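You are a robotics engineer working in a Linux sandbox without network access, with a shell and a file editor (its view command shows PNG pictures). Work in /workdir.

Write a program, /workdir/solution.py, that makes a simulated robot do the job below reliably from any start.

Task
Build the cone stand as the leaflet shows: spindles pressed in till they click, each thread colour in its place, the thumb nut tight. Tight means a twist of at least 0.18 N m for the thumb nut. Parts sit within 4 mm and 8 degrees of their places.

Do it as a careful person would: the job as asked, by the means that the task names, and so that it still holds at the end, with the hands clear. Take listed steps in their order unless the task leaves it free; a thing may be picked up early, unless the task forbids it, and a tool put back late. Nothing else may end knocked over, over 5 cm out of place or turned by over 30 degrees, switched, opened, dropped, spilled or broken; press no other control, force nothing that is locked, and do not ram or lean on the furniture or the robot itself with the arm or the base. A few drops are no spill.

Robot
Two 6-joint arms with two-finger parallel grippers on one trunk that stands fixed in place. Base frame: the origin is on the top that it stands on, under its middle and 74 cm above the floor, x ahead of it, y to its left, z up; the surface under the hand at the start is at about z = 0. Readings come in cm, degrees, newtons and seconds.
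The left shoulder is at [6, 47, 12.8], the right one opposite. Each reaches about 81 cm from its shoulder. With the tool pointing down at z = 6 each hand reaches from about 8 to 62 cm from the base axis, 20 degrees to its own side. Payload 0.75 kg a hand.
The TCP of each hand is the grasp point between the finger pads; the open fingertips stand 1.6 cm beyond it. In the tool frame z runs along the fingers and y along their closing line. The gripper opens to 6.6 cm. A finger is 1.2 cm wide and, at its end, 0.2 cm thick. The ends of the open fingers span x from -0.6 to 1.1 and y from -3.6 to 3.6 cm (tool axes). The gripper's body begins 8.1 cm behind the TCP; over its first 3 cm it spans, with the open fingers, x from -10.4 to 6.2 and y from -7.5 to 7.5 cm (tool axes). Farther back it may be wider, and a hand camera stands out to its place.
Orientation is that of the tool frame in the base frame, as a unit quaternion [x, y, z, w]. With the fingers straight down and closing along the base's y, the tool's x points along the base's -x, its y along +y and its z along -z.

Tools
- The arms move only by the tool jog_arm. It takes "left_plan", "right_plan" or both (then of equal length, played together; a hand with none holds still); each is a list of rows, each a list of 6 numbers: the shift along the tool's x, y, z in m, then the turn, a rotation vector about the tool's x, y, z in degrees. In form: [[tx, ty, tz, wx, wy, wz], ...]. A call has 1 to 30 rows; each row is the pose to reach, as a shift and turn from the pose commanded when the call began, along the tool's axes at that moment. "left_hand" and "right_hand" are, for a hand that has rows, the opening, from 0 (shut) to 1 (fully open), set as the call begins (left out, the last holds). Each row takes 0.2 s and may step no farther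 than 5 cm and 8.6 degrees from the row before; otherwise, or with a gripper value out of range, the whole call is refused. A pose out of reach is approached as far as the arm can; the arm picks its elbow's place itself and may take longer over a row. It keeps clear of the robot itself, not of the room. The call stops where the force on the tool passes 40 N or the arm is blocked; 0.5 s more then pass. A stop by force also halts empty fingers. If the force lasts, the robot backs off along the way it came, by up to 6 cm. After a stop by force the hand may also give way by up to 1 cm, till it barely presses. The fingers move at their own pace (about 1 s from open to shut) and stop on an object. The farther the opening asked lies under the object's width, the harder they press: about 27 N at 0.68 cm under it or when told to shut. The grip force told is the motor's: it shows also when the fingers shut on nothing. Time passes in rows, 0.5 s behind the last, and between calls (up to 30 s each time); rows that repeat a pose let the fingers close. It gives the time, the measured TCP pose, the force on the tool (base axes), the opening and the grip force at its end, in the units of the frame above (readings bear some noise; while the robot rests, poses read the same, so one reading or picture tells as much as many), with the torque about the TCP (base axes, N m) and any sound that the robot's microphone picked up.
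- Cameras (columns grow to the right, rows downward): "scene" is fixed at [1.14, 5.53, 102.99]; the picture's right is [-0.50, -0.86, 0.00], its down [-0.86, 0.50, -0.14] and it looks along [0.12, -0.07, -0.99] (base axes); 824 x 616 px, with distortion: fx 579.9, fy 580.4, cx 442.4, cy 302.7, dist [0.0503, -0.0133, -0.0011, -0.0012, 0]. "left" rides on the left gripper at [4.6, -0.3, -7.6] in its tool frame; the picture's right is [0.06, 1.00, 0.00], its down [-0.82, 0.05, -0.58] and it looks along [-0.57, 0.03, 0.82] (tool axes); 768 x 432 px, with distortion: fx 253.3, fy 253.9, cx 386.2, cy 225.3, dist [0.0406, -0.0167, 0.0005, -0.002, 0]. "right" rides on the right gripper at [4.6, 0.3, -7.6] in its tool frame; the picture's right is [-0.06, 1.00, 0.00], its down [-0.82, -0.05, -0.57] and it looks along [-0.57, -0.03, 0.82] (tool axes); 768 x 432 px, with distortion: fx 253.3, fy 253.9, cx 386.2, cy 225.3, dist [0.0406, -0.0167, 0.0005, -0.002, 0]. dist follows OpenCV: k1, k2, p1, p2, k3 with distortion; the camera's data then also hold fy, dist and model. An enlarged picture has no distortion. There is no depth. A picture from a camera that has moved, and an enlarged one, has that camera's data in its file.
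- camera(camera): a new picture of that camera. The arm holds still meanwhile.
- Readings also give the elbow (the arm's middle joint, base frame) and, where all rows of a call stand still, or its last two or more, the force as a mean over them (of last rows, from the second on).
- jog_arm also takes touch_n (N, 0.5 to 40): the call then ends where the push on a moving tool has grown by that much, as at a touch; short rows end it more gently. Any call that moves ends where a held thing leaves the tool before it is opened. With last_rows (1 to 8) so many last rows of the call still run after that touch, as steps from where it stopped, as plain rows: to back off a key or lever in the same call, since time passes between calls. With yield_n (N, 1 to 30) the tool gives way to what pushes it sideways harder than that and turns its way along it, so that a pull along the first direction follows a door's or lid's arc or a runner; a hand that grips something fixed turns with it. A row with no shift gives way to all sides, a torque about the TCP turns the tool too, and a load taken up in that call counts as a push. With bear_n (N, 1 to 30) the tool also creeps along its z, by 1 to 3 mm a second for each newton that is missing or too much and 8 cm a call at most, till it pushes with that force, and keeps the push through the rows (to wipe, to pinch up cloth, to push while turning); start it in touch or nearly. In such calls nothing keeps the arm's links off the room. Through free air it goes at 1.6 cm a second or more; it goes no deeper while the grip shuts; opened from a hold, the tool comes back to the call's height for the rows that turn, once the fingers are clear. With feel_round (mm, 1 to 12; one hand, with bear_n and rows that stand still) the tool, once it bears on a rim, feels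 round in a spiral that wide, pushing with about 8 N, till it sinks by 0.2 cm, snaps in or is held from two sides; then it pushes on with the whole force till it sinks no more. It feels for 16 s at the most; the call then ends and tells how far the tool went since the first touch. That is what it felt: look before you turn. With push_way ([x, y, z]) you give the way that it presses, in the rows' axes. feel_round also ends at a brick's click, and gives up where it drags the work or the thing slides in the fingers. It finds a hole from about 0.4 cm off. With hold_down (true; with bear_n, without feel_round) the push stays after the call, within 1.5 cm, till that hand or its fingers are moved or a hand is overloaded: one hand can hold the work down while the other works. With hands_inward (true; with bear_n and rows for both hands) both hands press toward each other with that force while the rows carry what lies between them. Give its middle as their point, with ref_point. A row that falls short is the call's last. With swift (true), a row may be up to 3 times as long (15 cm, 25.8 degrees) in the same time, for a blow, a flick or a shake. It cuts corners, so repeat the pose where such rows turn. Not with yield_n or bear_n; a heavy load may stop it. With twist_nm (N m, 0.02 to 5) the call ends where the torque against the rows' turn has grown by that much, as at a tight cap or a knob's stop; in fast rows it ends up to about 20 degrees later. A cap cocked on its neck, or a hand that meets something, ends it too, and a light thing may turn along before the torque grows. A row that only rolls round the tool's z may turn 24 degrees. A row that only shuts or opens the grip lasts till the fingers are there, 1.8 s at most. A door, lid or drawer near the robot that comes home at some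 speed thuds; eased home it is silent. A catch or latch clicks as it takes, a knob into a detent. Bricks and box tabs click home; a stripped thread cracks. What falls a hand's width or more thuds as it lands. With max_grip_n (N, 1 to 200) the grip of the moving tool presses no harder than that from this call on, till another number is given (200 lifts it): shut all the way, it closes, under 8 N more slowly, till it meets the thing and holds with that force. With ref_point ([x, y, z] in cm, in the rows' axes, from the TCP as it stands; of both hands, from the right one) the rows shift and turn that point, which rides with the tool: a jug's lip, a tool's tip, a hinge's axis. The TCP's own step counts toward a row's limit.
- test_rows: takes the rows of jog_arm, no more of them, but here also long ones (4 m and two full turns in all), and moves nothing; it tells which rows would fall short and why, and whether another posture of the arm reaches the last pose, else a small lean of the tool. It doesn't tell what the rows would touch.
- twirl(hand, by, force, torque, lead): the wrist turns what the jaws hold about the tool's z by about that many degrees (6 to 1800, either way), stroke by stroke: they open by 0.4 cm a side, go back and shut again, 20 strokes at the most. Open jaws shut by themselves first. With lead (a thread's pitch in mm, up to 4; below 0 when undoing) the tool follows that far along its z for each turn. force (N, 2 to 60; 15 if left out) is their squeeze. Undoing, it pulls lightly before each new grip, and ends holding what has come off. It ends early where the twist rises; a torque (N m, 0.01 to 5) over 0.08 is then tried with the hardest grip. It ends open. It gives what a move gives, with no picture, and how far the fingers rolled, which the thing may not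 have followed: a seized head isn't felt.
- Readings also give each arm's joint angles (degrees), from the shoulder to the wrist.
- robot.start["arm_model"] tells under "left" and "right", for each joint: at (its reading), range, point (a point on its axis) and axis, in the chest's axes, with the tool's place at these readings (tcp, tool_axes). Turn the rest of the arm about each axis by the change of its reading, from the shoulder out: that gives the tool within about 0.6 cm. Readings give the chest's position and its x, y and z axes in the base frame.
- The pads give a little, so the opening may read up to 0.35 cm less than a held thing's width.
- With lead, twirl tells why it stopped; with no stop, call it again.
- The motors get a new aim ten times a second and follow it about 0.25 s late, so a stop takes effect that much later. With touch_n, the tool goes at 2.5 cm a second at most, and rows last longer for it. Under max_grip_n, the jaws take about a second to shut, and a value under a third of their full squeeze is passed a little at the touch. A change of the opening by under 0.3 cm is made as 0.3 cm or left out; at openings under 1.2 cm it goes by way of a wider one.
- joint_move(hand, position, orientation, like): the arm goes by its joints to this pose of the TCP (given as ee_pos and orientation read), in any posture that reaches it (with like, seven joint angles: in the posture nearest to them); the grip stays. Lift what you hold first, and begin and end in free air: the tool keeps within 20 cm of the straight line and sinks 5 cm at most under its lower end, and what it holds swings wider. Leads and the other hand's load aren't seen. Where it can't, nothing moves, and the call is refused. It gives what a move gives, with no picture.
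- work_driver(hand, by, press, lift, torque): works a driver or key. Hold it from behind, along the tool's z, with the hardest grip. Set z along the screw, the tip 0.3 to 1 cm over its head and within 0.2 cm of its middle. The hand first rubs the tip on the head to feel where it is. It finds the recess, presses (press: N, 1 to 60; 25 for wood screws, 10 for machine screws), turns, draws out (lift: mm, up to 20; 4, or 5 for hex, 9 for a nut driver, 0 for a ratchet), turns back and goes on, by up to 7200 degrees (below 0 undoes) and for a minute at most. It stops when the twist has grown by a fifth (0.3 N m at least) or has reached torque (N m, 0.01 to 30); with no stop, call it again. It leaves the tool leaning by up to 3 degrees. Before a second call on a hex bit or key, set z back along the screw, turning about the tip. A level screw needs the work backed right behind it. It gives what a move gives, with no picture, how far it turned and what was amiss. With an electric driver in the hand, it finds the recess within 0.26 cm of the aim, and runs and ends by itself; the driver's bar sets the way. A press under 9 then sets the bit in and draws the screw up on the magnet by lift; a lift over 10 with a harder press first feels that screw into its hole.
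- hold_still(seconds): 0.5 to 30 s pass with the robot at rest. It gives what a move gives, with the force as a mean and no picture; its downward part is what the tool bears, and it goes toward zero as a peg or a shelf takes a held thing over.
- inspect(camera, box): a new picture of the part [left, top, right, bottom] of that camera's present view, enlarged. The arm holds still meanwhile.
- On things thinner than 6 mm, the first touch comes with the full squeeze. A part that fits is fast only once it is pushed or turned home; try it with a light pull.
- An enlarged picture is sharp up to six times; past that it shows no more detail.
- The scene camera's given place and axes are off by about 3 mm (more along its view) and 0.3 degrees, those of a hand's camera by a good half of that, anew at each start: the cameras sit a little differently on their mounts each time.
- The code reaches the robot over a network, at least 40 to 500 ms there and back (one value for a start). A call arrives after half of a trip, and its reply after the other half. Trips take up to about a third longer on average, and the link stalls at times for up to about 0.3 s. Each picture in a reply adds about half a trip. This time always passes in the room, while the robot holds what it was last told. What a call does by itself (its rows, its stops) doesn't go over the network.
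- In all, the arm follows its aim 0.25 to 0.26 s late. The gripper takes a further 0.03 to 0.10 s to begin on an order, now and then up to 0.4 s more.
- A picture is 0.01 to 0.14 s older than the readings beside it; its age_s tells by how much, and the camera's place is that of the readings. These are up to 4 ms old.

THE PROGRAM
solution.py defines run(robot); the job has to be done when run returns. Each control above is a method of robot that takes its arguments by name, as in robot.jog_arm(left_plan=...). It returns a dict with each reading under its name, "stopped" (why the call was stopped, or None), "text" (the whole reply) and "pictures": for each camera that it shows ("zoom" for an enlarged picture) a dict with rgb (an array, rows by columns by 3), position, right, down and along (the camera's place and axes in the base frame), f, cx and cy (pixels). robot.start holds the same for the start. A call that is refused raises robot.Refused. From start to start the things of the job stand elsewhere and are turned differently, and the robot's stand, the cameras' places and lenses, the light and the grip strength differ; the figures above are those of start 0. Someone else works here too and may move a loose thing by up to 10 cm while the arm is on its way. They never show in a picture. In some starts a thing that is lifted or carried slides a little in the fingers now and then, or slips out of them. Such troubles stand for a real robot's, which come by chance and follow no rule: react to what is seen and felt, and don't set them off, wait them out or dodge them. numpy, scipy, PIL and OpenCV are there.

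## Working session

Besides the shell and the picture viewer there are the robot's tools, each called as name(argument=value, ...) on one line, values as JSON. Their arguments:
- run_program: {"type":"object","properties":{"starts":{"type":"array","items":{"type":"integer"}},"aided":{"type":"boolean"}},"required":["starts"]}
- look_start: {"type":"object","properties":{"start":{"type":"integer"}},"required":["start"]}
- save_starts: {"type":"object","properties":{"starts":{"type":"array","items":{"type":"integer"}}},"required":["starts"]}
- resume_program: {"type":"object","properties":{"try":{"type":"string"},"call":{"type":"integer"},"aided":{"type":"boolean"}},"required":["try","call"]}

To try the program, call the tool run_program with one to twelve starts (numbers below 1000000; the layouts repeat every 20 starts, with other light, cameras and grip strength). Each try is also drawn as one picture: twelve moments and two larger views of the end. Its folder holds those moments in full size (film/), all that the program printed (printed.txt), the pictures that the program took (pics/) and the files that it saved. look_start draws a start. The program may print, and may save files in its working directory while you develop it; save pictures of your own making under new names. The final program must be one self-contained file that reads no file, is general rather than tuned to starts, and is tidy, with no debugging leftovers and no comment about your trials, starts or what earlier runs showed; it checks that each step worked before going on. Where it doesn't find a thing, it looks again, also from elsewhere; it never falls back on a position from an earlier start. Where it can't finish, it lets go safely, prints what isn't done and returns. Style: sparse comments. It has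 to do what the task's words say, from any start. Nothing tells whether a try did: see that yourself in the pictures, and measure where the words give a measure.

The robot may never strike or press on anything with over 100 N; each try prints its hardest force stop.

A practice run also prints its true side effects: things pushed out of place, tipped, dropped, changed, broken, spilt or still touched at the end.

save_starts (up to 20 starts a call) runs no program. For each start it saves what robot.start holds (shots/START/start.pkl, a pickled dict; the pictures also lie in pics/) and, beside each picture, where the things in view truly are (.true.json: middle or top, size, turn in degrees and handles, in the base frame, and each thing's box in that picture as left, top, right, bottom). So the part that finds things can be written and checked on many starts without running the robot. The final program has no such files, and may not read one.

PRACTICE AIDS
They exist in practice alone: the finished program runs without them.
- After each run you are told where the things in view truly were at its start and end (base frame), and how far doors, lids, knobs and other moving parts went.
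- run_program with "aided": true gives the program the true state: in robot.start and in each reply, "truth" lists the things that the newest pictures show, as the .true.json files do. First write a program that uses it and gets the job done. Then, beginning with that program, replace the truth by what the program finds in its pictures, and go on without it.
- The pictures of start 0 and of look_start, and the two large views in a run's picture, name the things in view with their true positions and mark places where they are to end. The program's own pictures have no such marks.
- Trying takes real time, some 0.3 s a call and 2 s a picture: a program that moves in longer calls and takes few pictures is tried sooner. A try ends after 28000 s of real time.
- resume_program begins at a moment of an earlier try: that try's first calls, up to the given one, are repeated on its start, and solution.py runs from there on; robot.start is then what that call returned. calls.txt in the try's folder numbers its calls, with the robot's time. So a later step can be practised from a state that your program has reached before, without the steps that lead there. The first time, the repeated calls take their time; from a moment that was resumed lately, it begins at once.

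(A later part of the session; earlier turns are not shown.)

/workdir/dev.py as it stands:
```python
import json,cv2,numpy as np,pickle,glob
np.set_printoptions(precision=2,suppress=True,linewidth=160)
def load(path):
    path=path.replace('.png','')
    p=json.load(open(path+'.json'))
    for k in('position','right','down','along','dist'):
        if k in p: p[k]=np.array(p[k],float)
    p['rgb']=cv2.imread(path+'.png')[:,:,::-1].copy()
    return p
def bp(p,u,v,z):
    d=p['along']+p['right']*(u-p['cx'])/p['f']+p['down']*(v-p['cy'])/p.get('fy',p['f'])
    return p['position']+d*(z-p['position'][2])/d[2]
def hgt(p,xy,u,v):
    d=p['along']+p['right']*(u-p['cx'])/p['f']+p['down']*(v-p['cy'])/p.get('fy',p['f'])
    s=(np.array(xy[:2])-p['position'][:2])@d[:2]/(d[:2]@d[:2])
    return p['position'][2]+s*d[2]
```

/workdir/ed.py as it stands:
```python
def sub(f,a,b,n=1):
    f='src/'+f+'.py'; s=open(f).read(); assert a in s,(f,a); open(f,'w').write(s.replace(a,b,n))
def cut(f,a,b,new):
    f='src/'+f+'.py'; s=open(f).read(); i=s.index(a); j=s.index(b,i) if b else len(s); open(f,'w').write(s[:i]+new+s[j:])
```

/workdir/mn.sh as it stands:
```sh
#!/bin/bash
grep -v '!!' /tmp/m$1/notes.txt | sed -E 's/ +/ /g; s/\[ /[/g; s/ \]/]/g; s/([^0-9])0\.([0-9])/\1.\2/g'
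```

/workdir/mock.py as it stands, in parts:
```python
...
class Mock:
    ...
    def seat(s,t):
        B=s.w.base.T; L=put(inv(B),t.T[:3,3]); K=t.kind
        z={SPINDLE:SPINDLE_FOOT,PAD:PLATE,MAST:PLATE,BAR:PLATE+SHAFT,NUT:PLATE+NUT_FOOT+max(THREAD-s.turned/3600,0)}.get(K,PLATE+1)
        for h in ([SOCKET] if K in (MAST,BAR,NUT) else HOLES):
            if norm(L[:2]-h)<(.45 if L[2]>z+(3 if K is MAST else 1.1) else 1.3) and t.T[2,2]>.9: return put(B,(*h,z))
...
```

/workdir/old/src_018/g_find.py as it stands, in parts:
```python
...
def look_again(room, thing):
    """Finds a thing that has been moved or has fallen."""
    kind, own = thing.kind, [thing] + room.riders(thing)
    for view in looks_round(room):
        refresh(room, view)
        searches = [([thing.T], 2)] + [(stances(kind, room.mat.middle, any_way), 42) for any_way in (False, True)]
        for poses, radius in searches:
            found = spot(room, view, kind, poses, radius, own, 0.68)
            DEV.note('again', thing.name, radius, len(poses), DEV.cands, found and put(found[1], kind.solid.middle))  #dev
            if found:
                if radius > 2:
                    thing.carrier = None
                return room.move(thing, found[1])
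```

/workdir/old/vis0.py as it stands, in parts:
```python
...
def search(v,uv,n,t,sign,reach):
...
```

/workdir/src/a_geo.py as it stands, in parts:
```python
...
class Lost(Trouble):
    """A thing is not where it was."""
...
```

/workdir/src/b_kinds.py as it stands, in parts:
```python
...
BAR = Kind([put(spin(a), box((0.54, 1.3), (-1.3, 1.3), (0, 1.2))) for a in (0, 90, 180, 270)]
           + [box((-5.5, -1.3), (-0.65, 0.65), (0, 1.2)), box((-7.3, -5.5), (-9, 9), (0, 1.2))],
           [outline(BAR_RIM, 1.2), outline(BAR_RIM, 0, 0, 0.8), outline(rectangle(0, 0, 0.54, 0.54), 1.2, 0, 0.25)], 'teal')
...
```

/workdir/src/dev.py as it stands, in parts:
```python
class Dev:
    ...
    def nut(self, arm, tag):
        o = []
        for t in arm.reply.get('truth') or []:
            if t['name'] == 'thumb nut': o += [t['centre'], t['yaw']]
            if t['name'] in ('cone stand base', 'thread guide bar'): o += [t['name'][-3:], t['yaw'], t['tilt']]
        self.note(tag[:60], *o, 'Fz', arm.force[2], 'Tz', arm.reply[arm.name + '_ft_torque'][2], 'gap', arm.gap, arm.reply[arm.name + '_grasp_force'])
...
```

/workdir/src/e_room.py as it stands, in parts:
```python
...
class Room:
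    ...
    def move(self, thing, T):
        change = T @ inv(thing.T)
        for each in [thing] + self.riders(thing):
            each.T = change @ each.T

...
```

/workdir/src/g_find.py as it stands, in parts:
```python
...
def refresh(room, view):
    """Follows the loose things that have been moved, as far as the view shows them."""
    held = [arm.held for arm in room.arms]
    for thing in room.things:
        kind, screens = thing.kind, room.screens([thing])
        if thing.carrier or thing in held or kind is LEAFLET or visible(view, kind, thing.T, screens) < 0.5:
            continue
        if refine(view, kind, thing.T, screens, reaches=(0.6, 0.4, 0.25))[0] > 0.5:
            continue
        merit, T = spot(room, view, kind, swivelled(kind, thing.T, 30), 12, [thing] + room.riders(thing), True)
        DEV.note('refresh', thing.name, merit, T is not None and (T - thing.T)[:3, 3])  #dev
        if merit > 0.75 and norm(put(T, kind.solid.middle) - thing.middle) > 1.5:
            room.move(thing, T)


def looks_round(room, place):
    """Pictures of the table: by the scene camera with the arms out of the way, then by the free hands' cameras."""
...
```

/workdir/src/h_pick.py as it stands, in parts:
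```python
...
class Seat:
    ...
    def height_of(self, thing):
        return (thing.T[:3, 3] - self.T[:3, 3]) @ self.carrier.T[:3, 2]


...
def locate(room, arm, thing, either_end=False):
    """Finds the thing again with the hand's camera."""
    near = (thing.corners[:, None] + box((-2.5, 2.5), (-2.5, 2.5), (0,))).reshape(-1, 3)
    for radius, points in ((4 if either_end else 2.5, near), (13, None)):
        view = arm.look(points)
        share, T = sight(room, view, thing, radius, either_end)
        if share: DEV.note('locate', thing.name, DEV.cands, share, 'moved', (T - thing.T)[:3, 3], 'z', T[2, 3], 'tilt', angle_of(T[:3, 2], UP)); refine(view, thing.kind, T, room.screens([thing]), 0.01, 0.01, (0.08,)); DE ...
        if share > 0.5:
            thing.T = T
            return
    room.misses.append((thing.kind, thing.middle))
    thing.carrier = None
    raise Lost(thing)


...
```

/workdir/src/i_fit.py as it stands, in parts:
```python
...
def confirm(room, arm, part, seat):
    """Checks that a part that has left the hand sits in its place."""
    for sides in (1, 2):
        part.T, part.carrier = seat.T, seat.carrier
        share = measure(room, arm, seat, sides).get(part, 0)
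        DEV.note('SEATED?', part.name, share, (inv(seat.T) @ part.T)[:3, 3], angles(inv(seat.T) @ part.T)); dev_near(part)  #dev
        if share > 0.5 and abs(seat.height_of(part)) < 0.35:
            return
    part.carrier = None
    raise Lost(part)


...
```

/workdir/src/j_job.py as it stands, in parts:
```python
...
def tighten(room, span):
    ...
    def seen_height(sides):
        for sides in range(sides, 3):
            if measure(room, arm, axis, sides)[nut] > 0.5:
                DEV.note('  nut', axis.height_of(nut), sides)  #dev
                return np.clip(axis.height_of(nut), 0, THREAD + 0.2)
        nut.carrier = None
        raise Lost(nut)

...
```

```bash
cd /workdir && cat > t35.py <<'EOF'
import re,sys,numpy as np
for s in sys.argv[1:]:
    rows=[]
    for l in open('runs/%s/notes.txt'%s):
        if l.startswith('stroke ') and 'bar' in l:
            m=re.search(r'ase (\S+) \S+ bar (\S+) (\S+) \[(.*?)\] (\S+) Fz (\S+) Tz (\S+) gap (\S+) (\S+)',l)
            if not m: print('?',l[:80]); continue
            rows.append((l.split()[2] if 'end' not in l[:11] else 'E','torque' in l,float(m[2]),float(m[5]),float(m[7]),float(m[8]),float(m[9]),float(m[1])))
    tot=0; out=[]
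    for a,b in zip(rows,rows[1:]):
        d=-((b[3]-b[2])-(a[3]-a[2])); d=(d+60)%360-60; tot+=d
        out.append('%s%s:%d(%.2f g%.1f b%d)'%(b[0],'*'*b[1],tot-2000,b[4],b[5],b[7]))
    if rows: print(s[-3:],rows[0][6],len(rows),' '.join(out[-8:]))
EOF
python3 t35.py $(ls runs | grep 023_)
```

```text
202 24.1 27 0*:63(-0.17 g2.5 b-89) 1:68(0.17 g2.3 b-89) 2:68(-0.06 g0.0 b-92) 0*:75(-0.01 g2.5 b-92) 1:78(0.39 g2.5 b-92) 2:80(0.22 g2.3 b-93) 3*:79(-0.07 g2.5 b-93) E:80(-0.05 g4.4 b-93)
205 23.9 24 0:-246(0.11 g2.5 b-90) 0:-136(0.14 g2.5 b-90) 0:-26(0.15 g2.5 b-90) 0*:64(-0.12 g2.4 b-90) 1*:78(0.09 g2.4 b-90) 2*:81(-0.07 g2.5 b-90) 3*:80(-0.12 g2.5 b-90) E:80(-0.05 g4.4 b-90)
206 28.7 24 0:-245(0.07 g2.5 b-90) 0:-136(0.10 g2.5 b-90) 0:-27(0.12 g2.4 b-90) 0*:63(-0.02 g2.5 b-90) 1:78(0.38 g2.4 b-90) 2*:78(-0.10 g2.1 b-91) 3*:78(-0.26 g2.2 b-91) E:78(-0.04 g4.5 b-91)
211 33.1 24 0:-252(0.12 g2.4 b-89) 0:-144(0.10 g2.5 b-89) 0:-35(0.07 g2.4 b-89) 0*:63(-0.05 g2.5 b-89) 1*:78(0.03 g2.4 b-89) 2:79(0.29 g2.3 b-89) 3*:79(0.03 g2.4 b-89) E:79(-0.06 g4.4 b-89)
213 25.3 28 1:70(0.13 g2.4 b-90) 2:70(0.15 g2.2 b-90) 3:70(0.16 g2.2 b-90) 0*:70(-0.05 g2.4 b-90) 1:72(0.27 g2.4 b-90) 2*:74(0.06 g2.5 b-90) 3*:74(-0.16 g2.4 b-90) E:74(-0.06 g4.4 b-90)
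215 23.6 24 0:-254(0.08 g2.4 b-90) 0:-143(0.11 g2.5 b-90) 0:-35(0.13 g2.5 b-90) 0*:64(-0.06 g2.4 b-90) 1*:81(-0.04 g2.4 b-90) 2:82(0.32 g2.5 b-90) 3*:83(-0.04 g2.5 b-90) E:82(-0.10 g4.4 b-90)
216 32.8 25 0:-158(0.10 g2.5 b-90) 0:-49(0.11 g2.4 b-90) 0:59(0.26 g2.5 b-90) 0*:64(-0.04 g2.4 b-90) 1*:75(0.08 g2.4 b-90) 2:76(0.12 g2.3 b-90) 3*:76(-0.07 g2.5 b-90) E:76(-0.07 g4.4 b-90)
217 32.9 24 0:-252(0.08 g2.4 b88) 0:-143(0.11 g2.4 b88) 0:-32(0.16 g2.5 b88) 0*:60(-0.17 g2.4 b88) 1*:75(0.04 g2.4 b88) 2:76(0.11 g2.3 b88) 3*:77(-0.19 g2.5 b88) E:76(-0.08 g4.4 b88)
218 33.2 24 0:-256(0.13 g2.5 b-90) 0:-149(0.12 g2.5 b-90) 0:-39(0.14 g2.4 b-90) 0*:62(-0.06 g2.5 b-90) 1*:75(0.03 g2.4 b-90) 2*:76(0.02 g2.4 b-90) 3*:77(0.00 g2.4 b-90) E:76(-0.07 g4.4 b-90)
```

```bash
cd /workdir && python3 - <<'EOF'
from ed import *
sub('i_fit','''        if share > 0.5 and abs(seat.height_of(part)) < 0.35:
            return
    part.carrier = None
    raise Lost(part)''','''        if share > 0.5 and abs(seat.height_of(part)) < (0.7 if part.kind is BAR else 0.35):  # the bar hangs askew at first
            return
    raise Lost(part)''')
sub('j_job','''        nut.carrier = None
        raise Lost(nut)''','''        raise Lost(nut)''')
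sub('h_pick','''    thing.carrier = None
    raise Lost(thing)''','''    raise Lost(thing)''')
sub('g_find','''        room.move(thing, T)

''','''        room.move(thing, T)
        thing.carrier = None

''') if False else None
EOF
tail -5 src/g_find.py; for s in 105 106 108 116 118; do echo "== $s"; grep -E "DROPPED|REFOUND|TRUE refound|TROUBLE|GAVE|STATE step|^rating|^stopover" runs/022_start$s/notes.txt | sed -E 's/ +/ /g' | cut -c1-110 | awk '/STATE step|GAVE/{print; exit} {print}' | grep -v "TRUE refound steel spindle \[1[2-9]\..*5.4\]" | head -40; done
```

```text
            break
    if rating > 0.52 and (kind is not BASE or norm((T - thing.T)[:2]) > 1.5):
        room.move(thing, T)


== 105
DROPPED spindle 0 [14.06 27.47 12.37] call 33
TROUBLE Lost('the spindle is not where it was') call 33
rating 0.56 [13.38 29.28 5.35]
rating 0.58 [13.34 28.72 5.34]
rating 0.58 [13.34 28.72 5.34]
rating 0.58 [13.38 29.28 5.35]
rating 0.58 [13.38 29.28 5.35]
rating 0.6 [12.94 20.15 5.35]
rating 0.6 [12.94 20.15 5.35]
rating 0.6 [12.94 20.15 5.35]
rating 0.6 [12.94 20.15 5.35]
REFOUND spindle [12.94 20.15 5.35] [0. 0. 1.]
 TRUE refound steel spindle [14.3, 30.1, 3.6] 180. 90 [3.0, 4.2]
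TROUBLE Lost('the spindle is not where it was') call 57
rating 0.57 [13.37 29.27 5.34]
rating 0.63 [13.37 29.27 5.34]
rating 0.63 [13.37 29.27 5.34]
rating 0.62 [13.37 29.27 5.34]
rating 0.62 [13.37 29.27 5.34]
rating 0.6 [13.37 29.27 5.34]
rating 0.6 [13.37 29.27 5.34]
rating 0.6 [13.37 29.27 5.34]
rating 0.6 [13.37 29.27 5.34]
REFOUND spindle [13.37 29.27 5.34] [ 0. -0. 1.]
 TRUE refound steel spindle [14.3, 30.1, 3.6] 180. 90 [3.0, 4.2]
TROUBLE Lost('the spindle is not where it was') call 82
rating 0 0
rating 0 0
rating 0 0
rating 0.5 [14.38 34.54 0.5 ]
rating 0.5 [14.38 34.54 0.5 ]
rating 0.53 [13.78 17.39 5.35]
rating 0.53 [13.78 17.39 5.35]
rating 0.53 [13.78 17.39 5.35]
rating 0.53 [13.78 17.39 5.35]
REFOUND spindle [13.78 17.39 5.35] [0. 0. 1.]
 TRUE refound steel spindle [14.3, 30.1, 3.6] 180. 90 [3.0, 4.2]
TROUBLE Lost('the spindle is not where it was') call 106
rating 0.5 [48.65 48.53 0.5 ]
rating 0.58 [14.03 26.48 5.34]
== 106
DROPPED spindle 6 [18.79 14.58 19.88] call 31
TROUBLE Lost('the spindle is not where it was') call 31
rating 0.56 [12.86 24.5 5.45]
rating 0.56 [12.86 24.5 5.45]
rating 0.67 [16.48 18.59 5.46]
rating 0.7 [16.48 18.59 5.46]
rating 0.7 [16.48 18.59 5.46]
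rating 0.7 [16.48 18.59 5.46]
REFOUND spindle [16.48 18.59 5.46] [-0. 0. 1.]
 TRUE refound steel spindle [16.8, 19.3, 7.4] 75. 0 [3.1, 11.6]
TROUBLE Unfit('the spindle cannot be fitted as it is held') call 63
TROUBLE Lost('the spindle is not where it was') call 81
rating 0.58 [ 22.49 -13.46 3.1 ]
rating 0.58 [ 22.49 -13.46 3.1 ]
rating 0.58 [ 22.49 -13.46 3.1 ]
rating 0.58 [ 22.49 -13.46 3.1 ]
rating 0.58 [ 22.49 -13.46 3.1 ]
rating 0.59 [ 22.49 -13.46 3.1 ]
rating 0.59 [ 22.49 -13.46 3.1 ]
rating 0.59 [ 22.49 -13.46 3.1 ]
rating 0.59 [ 22.49 -13.46 3.1 ]
REFOUND spindle [ 22.49 -13.46 3.1 ] [ 0.42 0.91 -0. ]
 TRUE refound steel spindle [21.9, -15.8, 2.5] 170. 69 [0.5, 4.6]
stopover spindle [ -9. -24. 1.1] 0.16
TROUBLE Lost('the spindle is not where it was') call 119
rating 0.61 [ 22.25 -13.33 3.1 ]
rating 0.61 [ 22.25 -13.33 3.1 ]
rating 0.61 [ 22.25 -13.33 3.1 ]
rating 0.6 [ 22.25 -13.33 3.1 ]
rating 0.59 [ 22.25 -13.33 3.1 ]
rating 0.59 [ 22.25 -13.33 3.1 ]
rating 0.59 [ 22.25 -13.33 3.1 ]
rating 0.6 [ 22.25 -13.33 3.1 ]
rating 0.6 [ 22.25 -13.33 3.1 ]
REFOUND spindle [ 22.25 -13.33 3.1 ] [ 0.49 0.87 -0. ]
 TRUE refound steel spindle [21.9, -15.8, 2.5] 170. 69 [0.5, 4.6]
stopover spindle None None
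TROUBLE Lost('the spindle is not where it was') call 153
GAVE UP Lost('the spindle is not where it was')
== 108
DROPPED spindle 4 [17.06 14.13 18.01] call 30
TROUBLE Lost('the spindle is not where it was') call 30
rating 0.68 [16.11 19.31 5.43]
rating 0.7 [16.11 19.31 5.43]
REFOUND spindle [16.11 19.31 5.43] [0. 0. 1.]
 TRUE refound steel spindle [15.6, 18.6, 7.4] 102. 0 [3.1, 11.6]
TROUBLE Lost('the spindle is not where it was') call 38
rating 0.63 [16.11 19.31 5.43]
rating 0.66 [16.11 19.31 5.43]
rating 0.66 [16.11 19.31 5.43]
rating 0.66 [16.11 19.31 5.43]
rating 0.66 [16.11 19.31 5.43]
rating 0.67 [15.25 20.38 5.43]
rating 0.67 [15.25 20.38 5.43]
rating 0.67 [15.25 20.38 5.43]
rating 0.67 [15.25 20.38 5.43]
REFOUND spindle [15.25 20.38 5.43] [-0. -0. 1.]
 TRUE refound steel spindle [15.6, 18.6, 7.4] 102. 0 [3.1, 11.6]
TROUBLE Lost('the spindle is not where it was') call 66
rating 0.64 [16.11 19.31 5.43]
rating 0.65 [15.53 19.41 5.43]
rating 0.65 [15.53 19.41 5.43]
rating 0.65 [15.53 19.41 5.43]
rating 0.65 [15.53 19.41 5.43]
rating 0.67 [15.53 19.41 5.43]
rating 0.67 [15.53 19.41 5.43]
rating 0.67 [15.53 19.41 5.43]
rating 0.67 [15.53 19.41 5.43]
REFOUND spindle [15.53 19.41 5.43] [-0. 0. 1.]
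 TRUE refound steel spindle [15.6, 18.6, 7.4] 103. 0 [3.1, 11.6]
TROUBLE Lost('the spindle is not where it was') call 93
rating 0.64 [16.11 19.31 5.43]
rating 0.65 [16.11 19.31 5.43]
rating 0.63 [16.11 19.31 5.43]
rating 0.63 [16.11 19.31 5.43]
rating 0.63 [16.11 19.31 5.43]
rating 0.66 [16.11 19.31 5.43]
rating 0.66 [16.11 19.31 5.43]
rating 0.66 [16.11 19.31 5.43]
rating 0.66 [16.11 19.31 5.43]
== 116
DROPPED spindle 5 [17.79 17.32 19.63] call 43
TROUBLE Lost('the spindle is not where it was') call 43
rating 0.59 [16.5 23.44 5.48]
rating 0.66 [16.5 23.44 5.48]
rating 0.66 [16.5 23.44 5.48]
rating 0.7 [16.5 23.44 5.48]
REFOUND spindle [16.5 23.44 5.48] [-0. 0. 1.]
 TRUE refound steel spindle [15.9, 21.8, 7.4] 96. 0 [3.1, 11.6]
TROUBLE Unfit('the spindle cannot be fitted as it is held') call 66
TROUBLE Lost('the spindle is not where it was') call 83
rating 0.65 [24.2 12.86 1.1 ]
rating 0.67 [24.2 12.86 1.1 ]
rating 0.67 [24.2 12.86 1.1 ]
rating 0.67 [24.2 12.86 1.1 ]
rating 0.66 [24.2 12.86 1.1 ]
rating 0.68 [24.49 12.74 1.1 ]
rating 0.68 [24.49 12.74 1.1 ]
rating 0.68 [24.49 12.74 1.1 ]
rating 0.68 [24.49 12.74 1.1 ]
REFOUND spindle [24.49 12.74 1.1 ] [ 0.93 -0.37 0. ]
 TRUE refound steel spindle [24.7, 13.3, 1.1] 68. 90 [0.5, 1.7]
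stopover spindle [ 6. 27. 1.1] -30.01
stopover spindle None None
stopover spindle None None
TROUBLE Trouble('no grip suits the spindle') call 123
stopover spindle None None
stopover spindle None None
stopover spindle None None
TROUBLE Trouble('no grip suits the spindle') call 136
GAVE UP Trouble('no grip suits the spindle')
== 118
DROPPED spindle 6 [18.43 15.11 19.99] call 56
TROUBLE Lost('the spindle is not where it was') call 56
rating 0.62 [23.6 10.63 3.1 ]
rating 0.59 [11.28 28.15 1.11]
rating 0.59 [11.28 28.15 1.11]
rating 0.59 [11.28 28.15 1.11]
rating 0.59 [11.28 28.15 1.11]
rating 0.65 [15.44 21.86 5.65]
rating 0.65 [15.44 21.86 5.65]
rating 0.65 [15.44 21.86 5.65]
rating 0.65 [15.44 21.86 5.65]
REFOUND spindle [15.44 21.86 5.65] [-0. -0. 1.]
 TRUE refound steel spindle [16.7, 18.8, 7.4] 113. 0 [3.1, 11.6]
TROUBLE Lost('the spindle is not where it was') call 87
rating 0.69 [11.24 25.78 1.1 ]
rating 0.69 [11.24 25.78 1.1 ]
rating 0.71 [15.36 18.29 5.64]
REFOUND spindle [15.36 18.29 5.64] [ 0. -0. 1.]
 TRUE refound steel spindle [16.7, 18.8, 7.4] 113. 0 [3.1, 11.6]
TROUBLE Lost('the spindle is not where it was') call 101
rating 0.62 [11.27 31.37 0.5 ]
rating 0.65 [14.5 25.57 5.64]
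rating 0.65 [14.5 25.57 5.64]
rating 0.65 [17.3 24.02 1.1 ]
rating 0.65 [17.3 24.02 1.1 ]
rating 0.65 [20.87 21.22 1.1 ]
rating 0.65 [20.87 21.22 1.1 ]
rating 0.66 [21.31 21.54 1.11]
rating 0.66 [21.31 21.54 1.11]
REFOUND spindle [21.31 21.54 1.11] [ 0.87 0.49 -0. ]
 TRUE refound steel spindle [21.6, 20.6, 1.1] -67. 90 [0.5, 1.7]
TROUBLE Lost('the spindle is not where it was') call 128
rating 0.65 [11.19 28.11 1.1 ]
rating 0.65 [11.19 28.11 1.1 ]
rating 0.65 [11.19 28.11 1.1 ]
rating 0.65 [11.19 28.11 1.1 ]
rating 0.65 [11.19 28.11 1.1 ]
rating 0.66 [27.61 9.31 3.1 ]
rating 0.66 [27.61 9.31 3.1 ]
rating 0.66 [27.61 9.31 3.1 ]
```

```bash
cd /workdir && for r in runs/0{1,2}*; do n=$(grep -c "^grip " $r/notes.txt 2>/dev/null); l=$(grep -n "left the tool" $r/notes.txt 2>/dev/null | head -3 | cut -d: -f1); for k in $l; do p=$(head -$k $r/notes.txt | grep -E "^grip |^strokes" | tail -1 | cut -c1-30); case "$p" in strokes*) ;; *) echo "$r $n: $p :: $(sed -n "$((k-1))p" $r/notes.txt | cut -c1-50) :: $(sed -n "${k}p" $r/notes.txt | cut -c1-60)";; esac; done; done; echo; for r in runs/020*; do echo "$r $(grep -c '^grip ' $r/notes.txt) $(grep -c TROUBLE $r/notes.txt) $(grep 'STATE' $r/notes.txt | tail -1) $(tail -1 $r/printed.txt | cut -c1-60)"; done; cat runs/0{1,2}*/notes.txt | grep -c "^grip "
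```

```text
runs/018_start19 3: grip guide bar 1.7 1.8 [-0.02  :: grip guide bar 1.7 1.8 [-0.02  0.07 -0.02] 33.2 ::   !! left call 107 stopped in row 6 (left hand): the held th
runs/018_start19 3: grip guide bar 1.7 1.8 [-0.02  :: chest axes: [[1.0, 0.0, 0.0], [0.0, 1.0, 0.0], [0. :: stopped in row 6 (left hand): the held thing left the tool; 
runs/018_start19 3: grip guide bar 1.7 1.8 [-0.02  :: stopped in row 6 (left hand): the held thing left  :: TROUBLE Trouble('the left arm did not get there: stopped in 
runs/020_start103 4: grip foam pad 5.3 5.6 [-0.     ::   is in 0.09 -1.02 [ 0.29 -0.12] 1.65 ::   !! left call 320 stopped in row 2 (left hand): the held th
runs/020_start104 18: grip mast 1.33 1.4 [ 0.05  0.1 :: grip mast 1.33 1.4 [ 0.05  0.17 -0.05] 29. ::   !! right call 448 stopped in row 8 (right hand): the held 
runs/020_start104 18: grip guide bar 2.5 2.6 [ 0.02  :: grip guide bar 2.5 2.6 [ 0.02  0.09 -0.01] 29.1 ::   !! left call 514 stopped in row 6 (left hand): the held th
runs/020_start110 10: grip cone holder 3.23 2.9 [-0. :: grip cone holder 3.23 2.9 [-0.01  0.02  0.1 ] 23.1 ::   !! right call 290 stopped in row 6 (right hand): the held 
runs/022_start109 12: grip yellow cone 4.17 4.4 [ 0. :: grip yellow cone 4.17 4.4 [ 0.07 -0.04  0.29] 33.2 ::   !! right call 267 heard: thud / stopped in row 12 (right h
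runs/022_start118 6: grip guide bar 2.51 2.6 [-0.05 :: grip guide bar 2.51 2.6 [-0.05  0.07  0.06] 33.1 ::   !! right call 259 stopped in row 6 (right hand): the held 

runs/020_start100 17 4 STATE step14 call 713 time 1060.2 Stopped, as a move was refused: row 4 steps farther than a r
runs/020_start101 8 5 STATE step7 call 288 time 497.6 CRASH AssertionError()
runs/020_start103 4 5 STATE step2 call 286 time 519.9 CRASH AssertionError()
runs/020_start104 18 7 STATE step14 call 741 time 1165. Stopped, as the fingers missed the thumb nut. Not done: thum
runs/020_start107 12 5 STATE step10 call 446 time 702.2 CRASH AssertionError()
runs/020_start110 10 5 STATE step7 call 280 time 382. CRASH AssertionError()
runs/020_start111 0 3  Stopped, as the base is not to be seen. Not done: spindles, 
runs/020_start112 8 5 STATE step7 call 469 time 733.5 CRASH AssertionError()
runs/020_start114 0 3  Stopped, as the right arm did not get there: stopped in row 
runs/020_start117 17 4 STATE step14 call 640 time 924.3 Stopped, as the fingers missed the thumb nut. Not done: thum
runs/020_start118 9 7 STATE step7 call 399 time 617.6 CRASH AssertionError()
runs/020_start119 16 4 STATE step14 call 666 time 1089.5 Stopped, as a move was refused: row 4 steps farther than a r
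308
```

```bash
cd /workdir && cat t23.py | head -30; cat t25.py | head -40; cat lib.py; ls runs/022_start108 | grep -v "^f[0-9]" | tr '\n' ' '; ls runs/022_start108/pics | sed -n 1,60p | tr '\n' ' '; ls t*.py | tr '\n' ' '; grep -l look_again t*.py
```

```text
import sys,pickle,numpy as np
from lib import *
import lib
def load(run,tag):
    class R: start={}
    return dev_load(R,pickle.load(open('runs/%s/state_%s.pkl'%(run,tag),'rb')))
def moves(run):
    f=open('runs/%s/moves.pkl'%run,'rb'); M=[]
    while True:
        try: M.append(pickle.load(f))
        except EOFError: break
    T={round(float(l.split()[1]),1):int(l.split()[0]) for l in open('runs/%s/calls.txt'%run) if l.split()[0].isdigit()}
    return {T.get(round(m[-1]['time'],1),-1):m for m in M}
if __name__=='__main__':
    room=load('020_start100','step14'); M=moves('020_start100'); L,R=room.arms
    for c in (744,746,748,749,750):
        if c not in M: continue
        r=M[c][-1]; L.read(r); R.read(r); print(c,L.u.round(),L.force,R.force)
    for u in M[749][2][::2]:
        print(u.round(), round(room.clearance(R,u,3.9,L.cloud()),1), round(room.clearance(R,u,3.9,room.cloud(but=room.all(NUT))),1), R.tool_at(u)[:3,3].round(1))
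# recorded pictures of a run with the room as it then was
from t23 import *
import os,re
from dev import load as pic
NAMES={'cone stand base':BASE,'foam pad':PAD,'cone holder':HOLDER,'thread cone':CONES[0],'steel spindle':SPINDLE,'thumb nut':NUT,'square mast':MAST,'thread guide bar':BAR}
def frames(run,want=None):
    d='/workdir/runs/'+run; os.chdir('/workdir'); M=moves(run); cs=sorted(M)
    calls=[int(l.split()[0]) for l in open(d+'/calls.txt') if l.split()[0].isdigit() and l.split()[3] in('camera','inspect')]
    files=sorted((f for f in os.listdir(d+'/pics') if f.endswith('png') and not f.startswith('000')),key=lambda f:int(f.split('_')[0]))
    S=sorted((pickle.load(open(d+'/'+f,'rb'))['calls'],f[6:-4]) for f in os.listdir(d) if f.startswith('state_'))
    for c,f in zip(calls,files):
        if c<S[0][0] or want and not want(c,f): continue
        os.chdir('/workdir'); room=load(run,[t for k,t in S if k<=c][-1]); r=M[max(k for k in cs if k<c)][-1]
        for a in room.arms: a.read(r); a.fix=np.eye(4)
        v=View(pic(d+'/pics/'+f)); arm=None
        if 'scene' in f: v.T=pose(room.scene_shift)@v.T
        else:
            arm=min(room.arms,key=lambda a:norm((a.forward(a.u)@a.told_mount-v.T)[:3,3])); arm.u=arm.inverse(v.T@inv(arm.told_mount))
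            v.T,v.mount,v.hand=arm.tool@arm.mount,arm.mount,hand_solid(round(arm.gap,1))
        nxt=[k for k in cs if k>c]; tr=M[nxt[0]][-1].get('truth',[]) if nxt else []
        os.chdir('/tmp/w'); yield c,f,room,arm,v,tr
import glob,json,pickle,time
from dev import load
for _f in sorted(glob.glob('/workdir/src/[a-y]_*.py'))+['/workdir/src/dev.py']: exec(compile(open(_f).read(),_f,'exec'))
np.set_printoptions(precision=2,suppress=True,linewidth=170)
def truth(i):
    tr=json.load(open(f'shots/{i}/pics/000_scene.true.json')); return tr if isinstance(tr,list) else tr['things']
def records(p):
    o=[]
    with open(p,'rb') as f:
        while True:
            try: o.append(pickle.load(f))
            except EOFError: return o
cal.pkl calls.txt film film.png moves.pkl notes.txt pics printed.txt solution.py state_lost171.pkl state_lost30.pkl state_lost39.pkl state_lost67.pkl state_lost94.pkl state_ready.pkl state_step1.pkl state_step12.pkl state_step13.pkl state_step14.pkl state_tight.pkl 000_left.json 000_left.png 000_right.json 000_right.png 000_scene.json 000_scene.png 004_scene.json 004_scene.png 007_left.json 007_left.png 009_left.json 009_left.png 012_left.json 012_left.png 014_left.json 014_left.png 018_right.json 018_right.png 021_right.json 021_right.png 023_right.json 023_right.png 026_scene.json 026_scene.png 029_zoom.json 029_zoom.png 041_scene.json 041_scene.png 044_left.json 044_left.png 045_scene.json 045_scene.png 047_zoom.json 047_zoom.png 048_left.json 048_left.png 052_scene.json 052_scene.png 055_left.json 055_left.png 057_left.json 057_left.png 060_left.json 060_left.png 063_left.json 063_left.png 067_right.json 067_right.png 069_right.json 069_right.png 072_right.json 072_right.png 074_right.json 074_right.png 077_scene.json 077_scene.png 079_zoom.json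 079_zoom.png 080_left.json 080_left.png t1.py t10.py t11.py t12.py t13.py t14.py t15.py t16.py t17.py t18.py t19.py t2.py t20.py t21.py t22.py t23.py t24.py t25.py t26.py t27.py t28.py t29.py t3.py t30.py t31.py t32.py t33.py t34.py t35.py t4.py t5.py t6.py t6b.py t7.py t8.py t9.py 
```

```bash
cd /workdir && cat src/c_view.py src/f_cal.py
```

```text
# ---------------------------------------------------------------- pictures

class View:
    def __init__(self, picture):
        self.image = cv2.GaussianBlur(picture['rgb'].astype(np.float32), (0, 0), 0.7)
        self.size = np.array(self.image.shape[1::-1])
        axes = np.column_stack([picture['right'], picture['down'], picture['along']])
        self.T = pose(picture['position'], Rotation.from_matrix(axes).as_matrix())
        self.f = np.array([picture['f'], picture.get('fy', picture['f'])])
        self.centre = np.array([picture['cx'], picture['cy']])
        self.distortion = np.array(picture.get('dist', np.zeros(5)), float)
        self.hand = self.mount = None
        self.rgb = picture['rgb']  #dev

    @property
    def hand_screen(self):
        """The hand that carries the camera, if any."""
        return [(self.hand, self.T @ inv(self.mount), 0.25)] if self.hand else []

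    def pixels(self, points):
        """Where points of the camera's frame show."""
        depth = np.maximum(points[..., 2], 1e-3)
        x, y = points[..., 0] / depth, points[..., 1] / depth
        k1, k2, p1, p2 = self.distortion[:4]
        r2 = np.minimum(x * x + y * y, 3.6)
        gain = 1 + r2 * (k1 + k2 * r2)
        return np.stack([x * gain + 2 * p1 * x * y + p2 * (r2 + 2 * x * x),
                         y * gain + 2 * p2 * x * y + p1 * (r2 + 2 * y * y)], -1) * self.f + self.centre

    def project(self, points):
        return self.pixels(put(inv(self.T), points))

    def shows(self, uv):
        return ((uv > 2) & (uv < self.size - 3)).all(-1)

    def sample(self, uv, image=None):
        uv = uv.astype(np.float32)
        return cv2.remap(self.image if image is None else image, uv[..., 0], uv[..., 1], cv2.INTER_LINEAR,
                         borderMode=cv2.BORDER_REPLICATE)

    @lru_cache(8)
    def tone(self, name):
        """A map in which a part of that colour stands out from its surroundings by about 1."""
        r, g, b = np.moveaxis(np.log(self.image + 8), 2, 0)
        return {'red': lambda: np.clip(r - np.maximum(g, b), 0.2, 0.6) / 0.25,
                'yellow': lambda: np.clip(np.minimum(r, g) - b - np.maximum(r - g - 0.2, 0), 0.1, 1) / 0.25,
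                'blue': lambda: np.maximum(b - np.maximum(r, g), -0.1) / 0.2,
                'teal': lambda: np.maximum(np.minimum(g, b) - r, -0.1) / 0.18,
                'wood': lambda: (r - b) / 0.25,
                'grey': lambda: (b - r) / 0.25,
                'bluish': lambda: (b - r) / 0.06,
                'white': lambda: np.minimum(np.minimum(r, g), b) / 0.2,
                'black': lambda: -np.maximum(np.maximum(r, g), b) / 0.7,
                'steel': lambda: g / 0.2}[name]()

    def trace(self, M, edges):
        """Pixels and outward normals of the edges of a body at M in the camera's frame."""
        points = put(M, edges[:, :3])
        uv = self.pixels(points)
        along, out = (self.pixels(points + 0.01 * edges[:, i:i + 3] @ M[:3, :3].T) - uv for i in (3, 6))
        normal = unit(along)[:, ::-1] * (1, -1)
        return uv, normal * np.where((out * normal).sum(1) < 0, -1, 1)[:, None]

    def seek(self, uv, normal, signs, reach):
        """How far along each normal the likeliest edge lies, and how strong it is."""
        steps = np.arange(-reach - 1.5, reach + 1.51, 0.5)
        spots = uv[:, None] + normal[:, None] * steps[:, None]
        across = normal[:, None, ::-1] * (1, -1)
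        colours = sum(self.sample(spots + k * across) for k in (-2, -1, 0, 1, 2)) / 5
        change = colours[:, :-4] - colours[:, 4:]
        strength = norm(change, axis=2) / np.sqrt(colours[:, 2:-2].mean(2) + 20) / 1.6
        strength *= (change.sum(2) * signs[:, None] >= 0) & self.shows(spots[:, 2:-2])
        a, b, c = strength[:, :-2], strength[:, 1:-1], strength[:, 2:]
        peaks = b * ((b >= a) & (b > c))
        steps = steps[3:-3]
        best = ((np.minimum(peaks, 3) ** 0.7 + 0.01 * peaks) * np.exp(-0.5 * (steps / reach) ** 2)).argmax(1)
        at = np.arange(len(uv)), best
        return steps[best] + 0.25 * (a - c)[at] / np.minimum((a - 2 * b + c)[at], -1e-6), peaks[at]


def in_sight(view, points, screens):
    """Which points show in the view past the screens, each a solid with its pose."""
    seen = view.shows(view.project(points))
    for solid, T, grown in screens + view.hand_screen:
        if seen.any():
            seen[seen] = ~solid.hides(put(inv(T), points[seen]), put(inv(T), view.T[:3, 3]), grown)
    return seen


def edges_in(view, kind, T, screens):
    edges = kind.edges(put(inv(T), view.T[:3, 3]))
    points = put(T, edges[:, :3])
    return edges[in_sight(view, points, screens) & (norm(points - view.T[:3, 3], axis=1) > 3.5)]


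def align(links, spreads, reaches, start=0):
    """Finds the small pose changes, within their spreads, that lay model edges on the edges in the pictures.

    A link is a view, edge samples and a function from the changes to the body's pose in that camera's frame.
    Gives the changes and, for each link, which of its samples were matched.
    """
    size = 6 * len(spreads)
    firmness = 1 / np.r_[np.ravel(spreads), np.full(len(links), 0.4)] ** 2
    state = np.r_[np.zeros(size) + np.ravel(start), np.zeros(len(links))]
    owner = np.concatenate([np.full(len(edges), k) for k, (_, edges, _) in enumerate(links)])

    def changes(x):
        return [nudge(d) for d in x[:size].reshape(-1, 6)]

    for reach in reaches:
        now, tried = changes(state), [changes(state + step) for step in 0.01 * np.eye(size, len(state))]
        rows = []
        for k, (view, edges, place) in enumerate(links):
            if len(edges):
                uv, normal = view.trace(place(now), edges)
                span = max(1.5, round(reach * view.f[0] / np.median(put(place(now), edges[:, :3])[:, 2])))
                slopes = np.zeros((len(edges), len(state)))
                for i, other in enumerate(tried):
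                    slopes[:, i] = ((view.pixels(put(place(other), edges[:, :3])) - uv) * normal).sum(1) / 0.01
                slopes[:, size + k] = edges[:, 9]
                offset, strength = view.seek(uv + normal * edges[:, 9:] * state[size + k], normal, edges[:, 9], span)
                rows.append(np.c_[slopes, offset, strength, np.full(len(edges), span)])
        if not rows:
            return changes(state), [np.zeros(0, bool)] * len(links)
        rows = np.vstack(rows)
        slopes, (offset, strength, span) = rows[:, :-3], rows[:, -3:].T
        step = np.zeros(len(state))
        for share in (1, 0.5, 0.3, 0.2):
            scale = np.maximum(share * span, 0.7)
            weight = np.clip((strength - 0.25) / 0.8, 0, 1) / (1 + ((offset - slopes @ step) / scale) ** 2) ** 2
            step = np.linalg.solve(slopes.T @ (slopes * weight[:, None]) + np.diag(firmness),
                                   slopes.T @ (weight * offset) - firmness * state)
        state += step
    matched = (abs(offset - slopes @ step) < np.maximum(0.6 * span, 1)) & (strength > 0.45)
    DEV.overlay(links, changes(state), matched, owner)  #dev
    return changes(state), [matched[owner == k] for k in range(len(links))]


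def share_of(matched):
    return sum(map(np.sum, matched)) / max(sum(map(len, matched)), 14)


def rim_pairs(view, kind, T, width):
    """Pairs of points just inside and just outside the outline of a part at T."""
    eye = put(inv(T), view.T[:3, 3])
    edges = kind.edges(eye)
    rays = unit(edges[:, :3] - eye)
    out = width * unit(np.cross(rays, edges[:, 3:6]))
    first, second = (kind.solid.hides(edges[:, :3] + side * out + 30 * rays, eye) for side in (-1, 1))
    out, points = (out * np.where(first, 1, -1)[:, None])[first != second], edges[first != second, :3]
    inner = points - out + {BASE: PLATE, PAD: 1}.get(kind, 0) * UP * (points[:, 2:] < 0.1)  # white sides may be in shade
    every = slice(None, None, len(points) // 45 + 1)
    return put(T, inner[every]), put(T, (points + out)[every])


def outline_scores(view, kind, T, shifts, width, screens=None):
    """How well the outline of a part at T shows by its colour, for each shift."""
    tone = view.tone('bluish' if kind is PAD and T[2, 3] > PLATE else kind.tone)
    pairs = rim_pairs(view, kind, T, width)
    if len(pairs[0]) < 6:
        return np.zeros(len(shifts))
    inner, outer = (view.project(points + shifts[:, None]) for points in pairs)
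    contrast = view.sample(inner, tone) - view.sample(outer, tone)
    contrast = np.tanh(1.3 * np.maximum(abs(contrast) if kind.tone == 'steel' else contrast, -0.3))
    clear = view.shows(inner) & view.shows(outer) & (not screens or in_sight(view, pairs[0], screens))
    return np.where(clear, contrast, 0.3).mean(1)


def scan(view, kind, poses, radius, step=0.35):
    """Places within a radius of the poses where the outline of a part shows by its colour: (score, pose), best first."""
    found = []
    for T in poses:
        cells = max(1, int(min(radius, 0.06 * norm(T[:3, 3] - view.T[:3, 3])) / step))
        grid = step * box(range(-cells, cells + 1), range(-cells, cells + 1), (0,))
        pitch = (2 * cells + 1) * step
        tiles = range(-round(radius / pitch - 0.01), round(radius / pitch - 0.01) + 1)
        peaks = []
        for shift in pitch * box(tiles, tiles, (0,)):
            tile = pose(shift) @ T
            if view.shows(view.project(put(tile, kind.solid.corners))).any():
                score = outline_scores(view, kind, tile, grid, max(step, 0.3))
                top = cv2.dilate(score.reshape(2 * cells + 1, -1), np.ones((5, 5))).ravel()
                peaks += [(score[k], shift + grid[k]) for k in np.flatnonzero((score >= top) & (score > 0.42))]
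        kept = []
        for score, shift in sorted(peaks, key=lambda pair: -pair[0])[:150]:
            if all(norm(shift - other) > 2 for other in kept):
                kept.append(shift)
                found.append((score, pose(shift) @ T))
    return sorted(found, key=lambda pair: -pair[0])


# ---------------------------------------------------------------- calibration

def fit_fingers(arm, view):
    """Places the camera on the hand by where the fingers show."""
    changes, (matched,) = align([(view, finger_edges(arm.gap), lambda D: inv(arm.told_mount) @ D[0])],
                                [(0.2, 0.2, 0.25, 0.1, 0.1, 0.1)], (0.5, 0.35, 0.2, 0.1, 0.08))
    if matched.mean() > 0.6:
        arm.mount = pose(-changes[0][:3, 3]) @ arm.told_mount
    DEV.note('fingers', arm.name, changes[0][:3, 3], matched.mean())  #dev


def sighting(arm, target, heading, tilt, distance, off_axis=16):
    """The tool pose from which the camera sees the target just over the fingertips."""
    R = lean(heading, tilt)
    return pose(target - put(R, arm.mount[:3, 3] + distance * spin(-off_axis, 1)[:3, 2]), R)


def find_camera(room, arm, view, base, slack):
    """The camera's true pose from a picture of the base, when it may be turned by up to slack degrees."""
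    tone = cv2.GaussianBlur(view.tone('white'), (0, 0), 1.5)
    rim = BASE.fixed[(BASE.fixed[:, 9] == 1)]
    inner, outer = (put(inv(view.T) @ base.T, rim[:, :3] + side * 0.4 * rim[:, 6:9]) for side in (-1, 1))
    sweep = np.arange(-slack, slack + 0.1, 0.7)
    turns = turn(box(sweep, sweep, np.linspace(-slack, slack, 7) * 0.7))
    fingers = np.zeros(tone.shape, np.float32)
    for finger in np.split(hand_solid(round(arm.gap, 1)).corners[:2 * len(FINGER)], 2):
        corners = put(inv(arm.mount), finger[finger[:, 2] > -6])
        cv2.fillConvexPoly(fingers, cv2.convexHull(view.pixels(corners).astype(np.int32)), 1)
    inner, outer = (view.pixels(np.einsum('kij,nj->kni', turns, points)) for points in (inner, outer))
    clear = view.shows(outer) & (view.sample(inner, fingers) + view.sample(outer, fingers) == 0)
    scores = np.where(clear, np.tanh(view.sample(inner, tone) - view.sample(outer, tone)), 0.4).mean(1)
    start, best = view.T, (view.T, np.zeros(1, bool))
    for _ in range(4):
        R = turns[scores.argmax()]
        scores[norm(turns - R, axis=(1, 2)) < 0.08] = -1
        view.T = start @ pose(R=R.T)
        for spread, reaches in ((1.5, (1.0, 0.7, 0.5, 0.3)), (0.7, (0.3, 0.2, 0.15))):
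            M = inv(view.T) @ base.T
            edges = edges_in(view, BASE, base.T, room.screens([base, arm]))
            changes, (matched,) = align([(view, edges, lambda D: inv(D[0]) @ M)], [spread * np.repeat((1, 3), 3)], reaches)
            view.T = view.T @ changes[0]
        if share_of([matched]) > share_of([best[1]]):
            best = view.T, matched
        if share_of([best[1]]) > 0.7:
            break
    view.T = best[0]
    return best


def calibrate(room, arm):
    """Learns the joints' offsets from pictures of the base, and gives these."""
    base = room.base
    target = put(base.T, (0, 0, PLATE))
    outward = heading_of(target - arm.shoulder)
    seen, views = [], []

    def misfit(x):
        errors = [x[:6] / 2.5, x[6:] / (0.9, 0.9, 0.3)]
        for u, T, distance in seen:
            error = inv(T) @ pose(x[6:]) @ arm.forward(u + x[:6]) @ arm.mount
            errors += [error[:3, 3] / 0.3, angles(error) / 0.5, (put(error, (0, 0, distance)) - (0, 0, distance)) / 0.15]
        return np.concatenate(errors)

    for swing, tilt, distance, off_axis in ((0, 15, 30, 22), (55, 10, 25, 18), (0, 42, 27, 16), (-50, 25, 27, 18),
                                            (15, 8, 38, 40), (25, 25, 30, 18), (-25, 15, 32, 25)):
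        T = sighting(arm, target, outward + swing * arm.side, tilt, distance, off_axis)
        u = arm.joints_for(T)
        if len(seen) == 5 or not arm.reaches(u) or room.clearance(arm, u, WIDEST, room.cloud(arm)) < 2.5:
            continue
        room.travel(arm, T, WIDEST)
        view = arm.look()
        if not seen:
            fit_fingers(arm, view)
            view.T, view.mount = arm.tool @ arm.mount, arm.mount
        T, matched = find_camera(room, arm, view, base, 8 if len(seen) < 1 else 4)
        DEV.note('cal', arm.name, swing, tilt, matched.mean(), matched.sum(), (T - arm.tool @ arm.mount)[:3, 3], angles(T @ inv(arm.tool @ arm.mount)))  #dev
        if matched.sum() > 45 and matched.mean() > 0.6:
            seen.append((arm.u, T, distance))
            views.append(view)
            x = least_squares(misfit, np.zeros(9), loss='soft_l1').x
            arm.offsets, arm.shift = x[:6], x[6:]
    DEV.note('offsets', arm.name, arm.offsets, arm.shift)  #dev
    DEV.keep('cal', (arm.name, seen, arm.mount))  #dev
    if len(seen) < 3:
        raise Trouble('the %s camera does not find the base' % arm.name)
    return views
```

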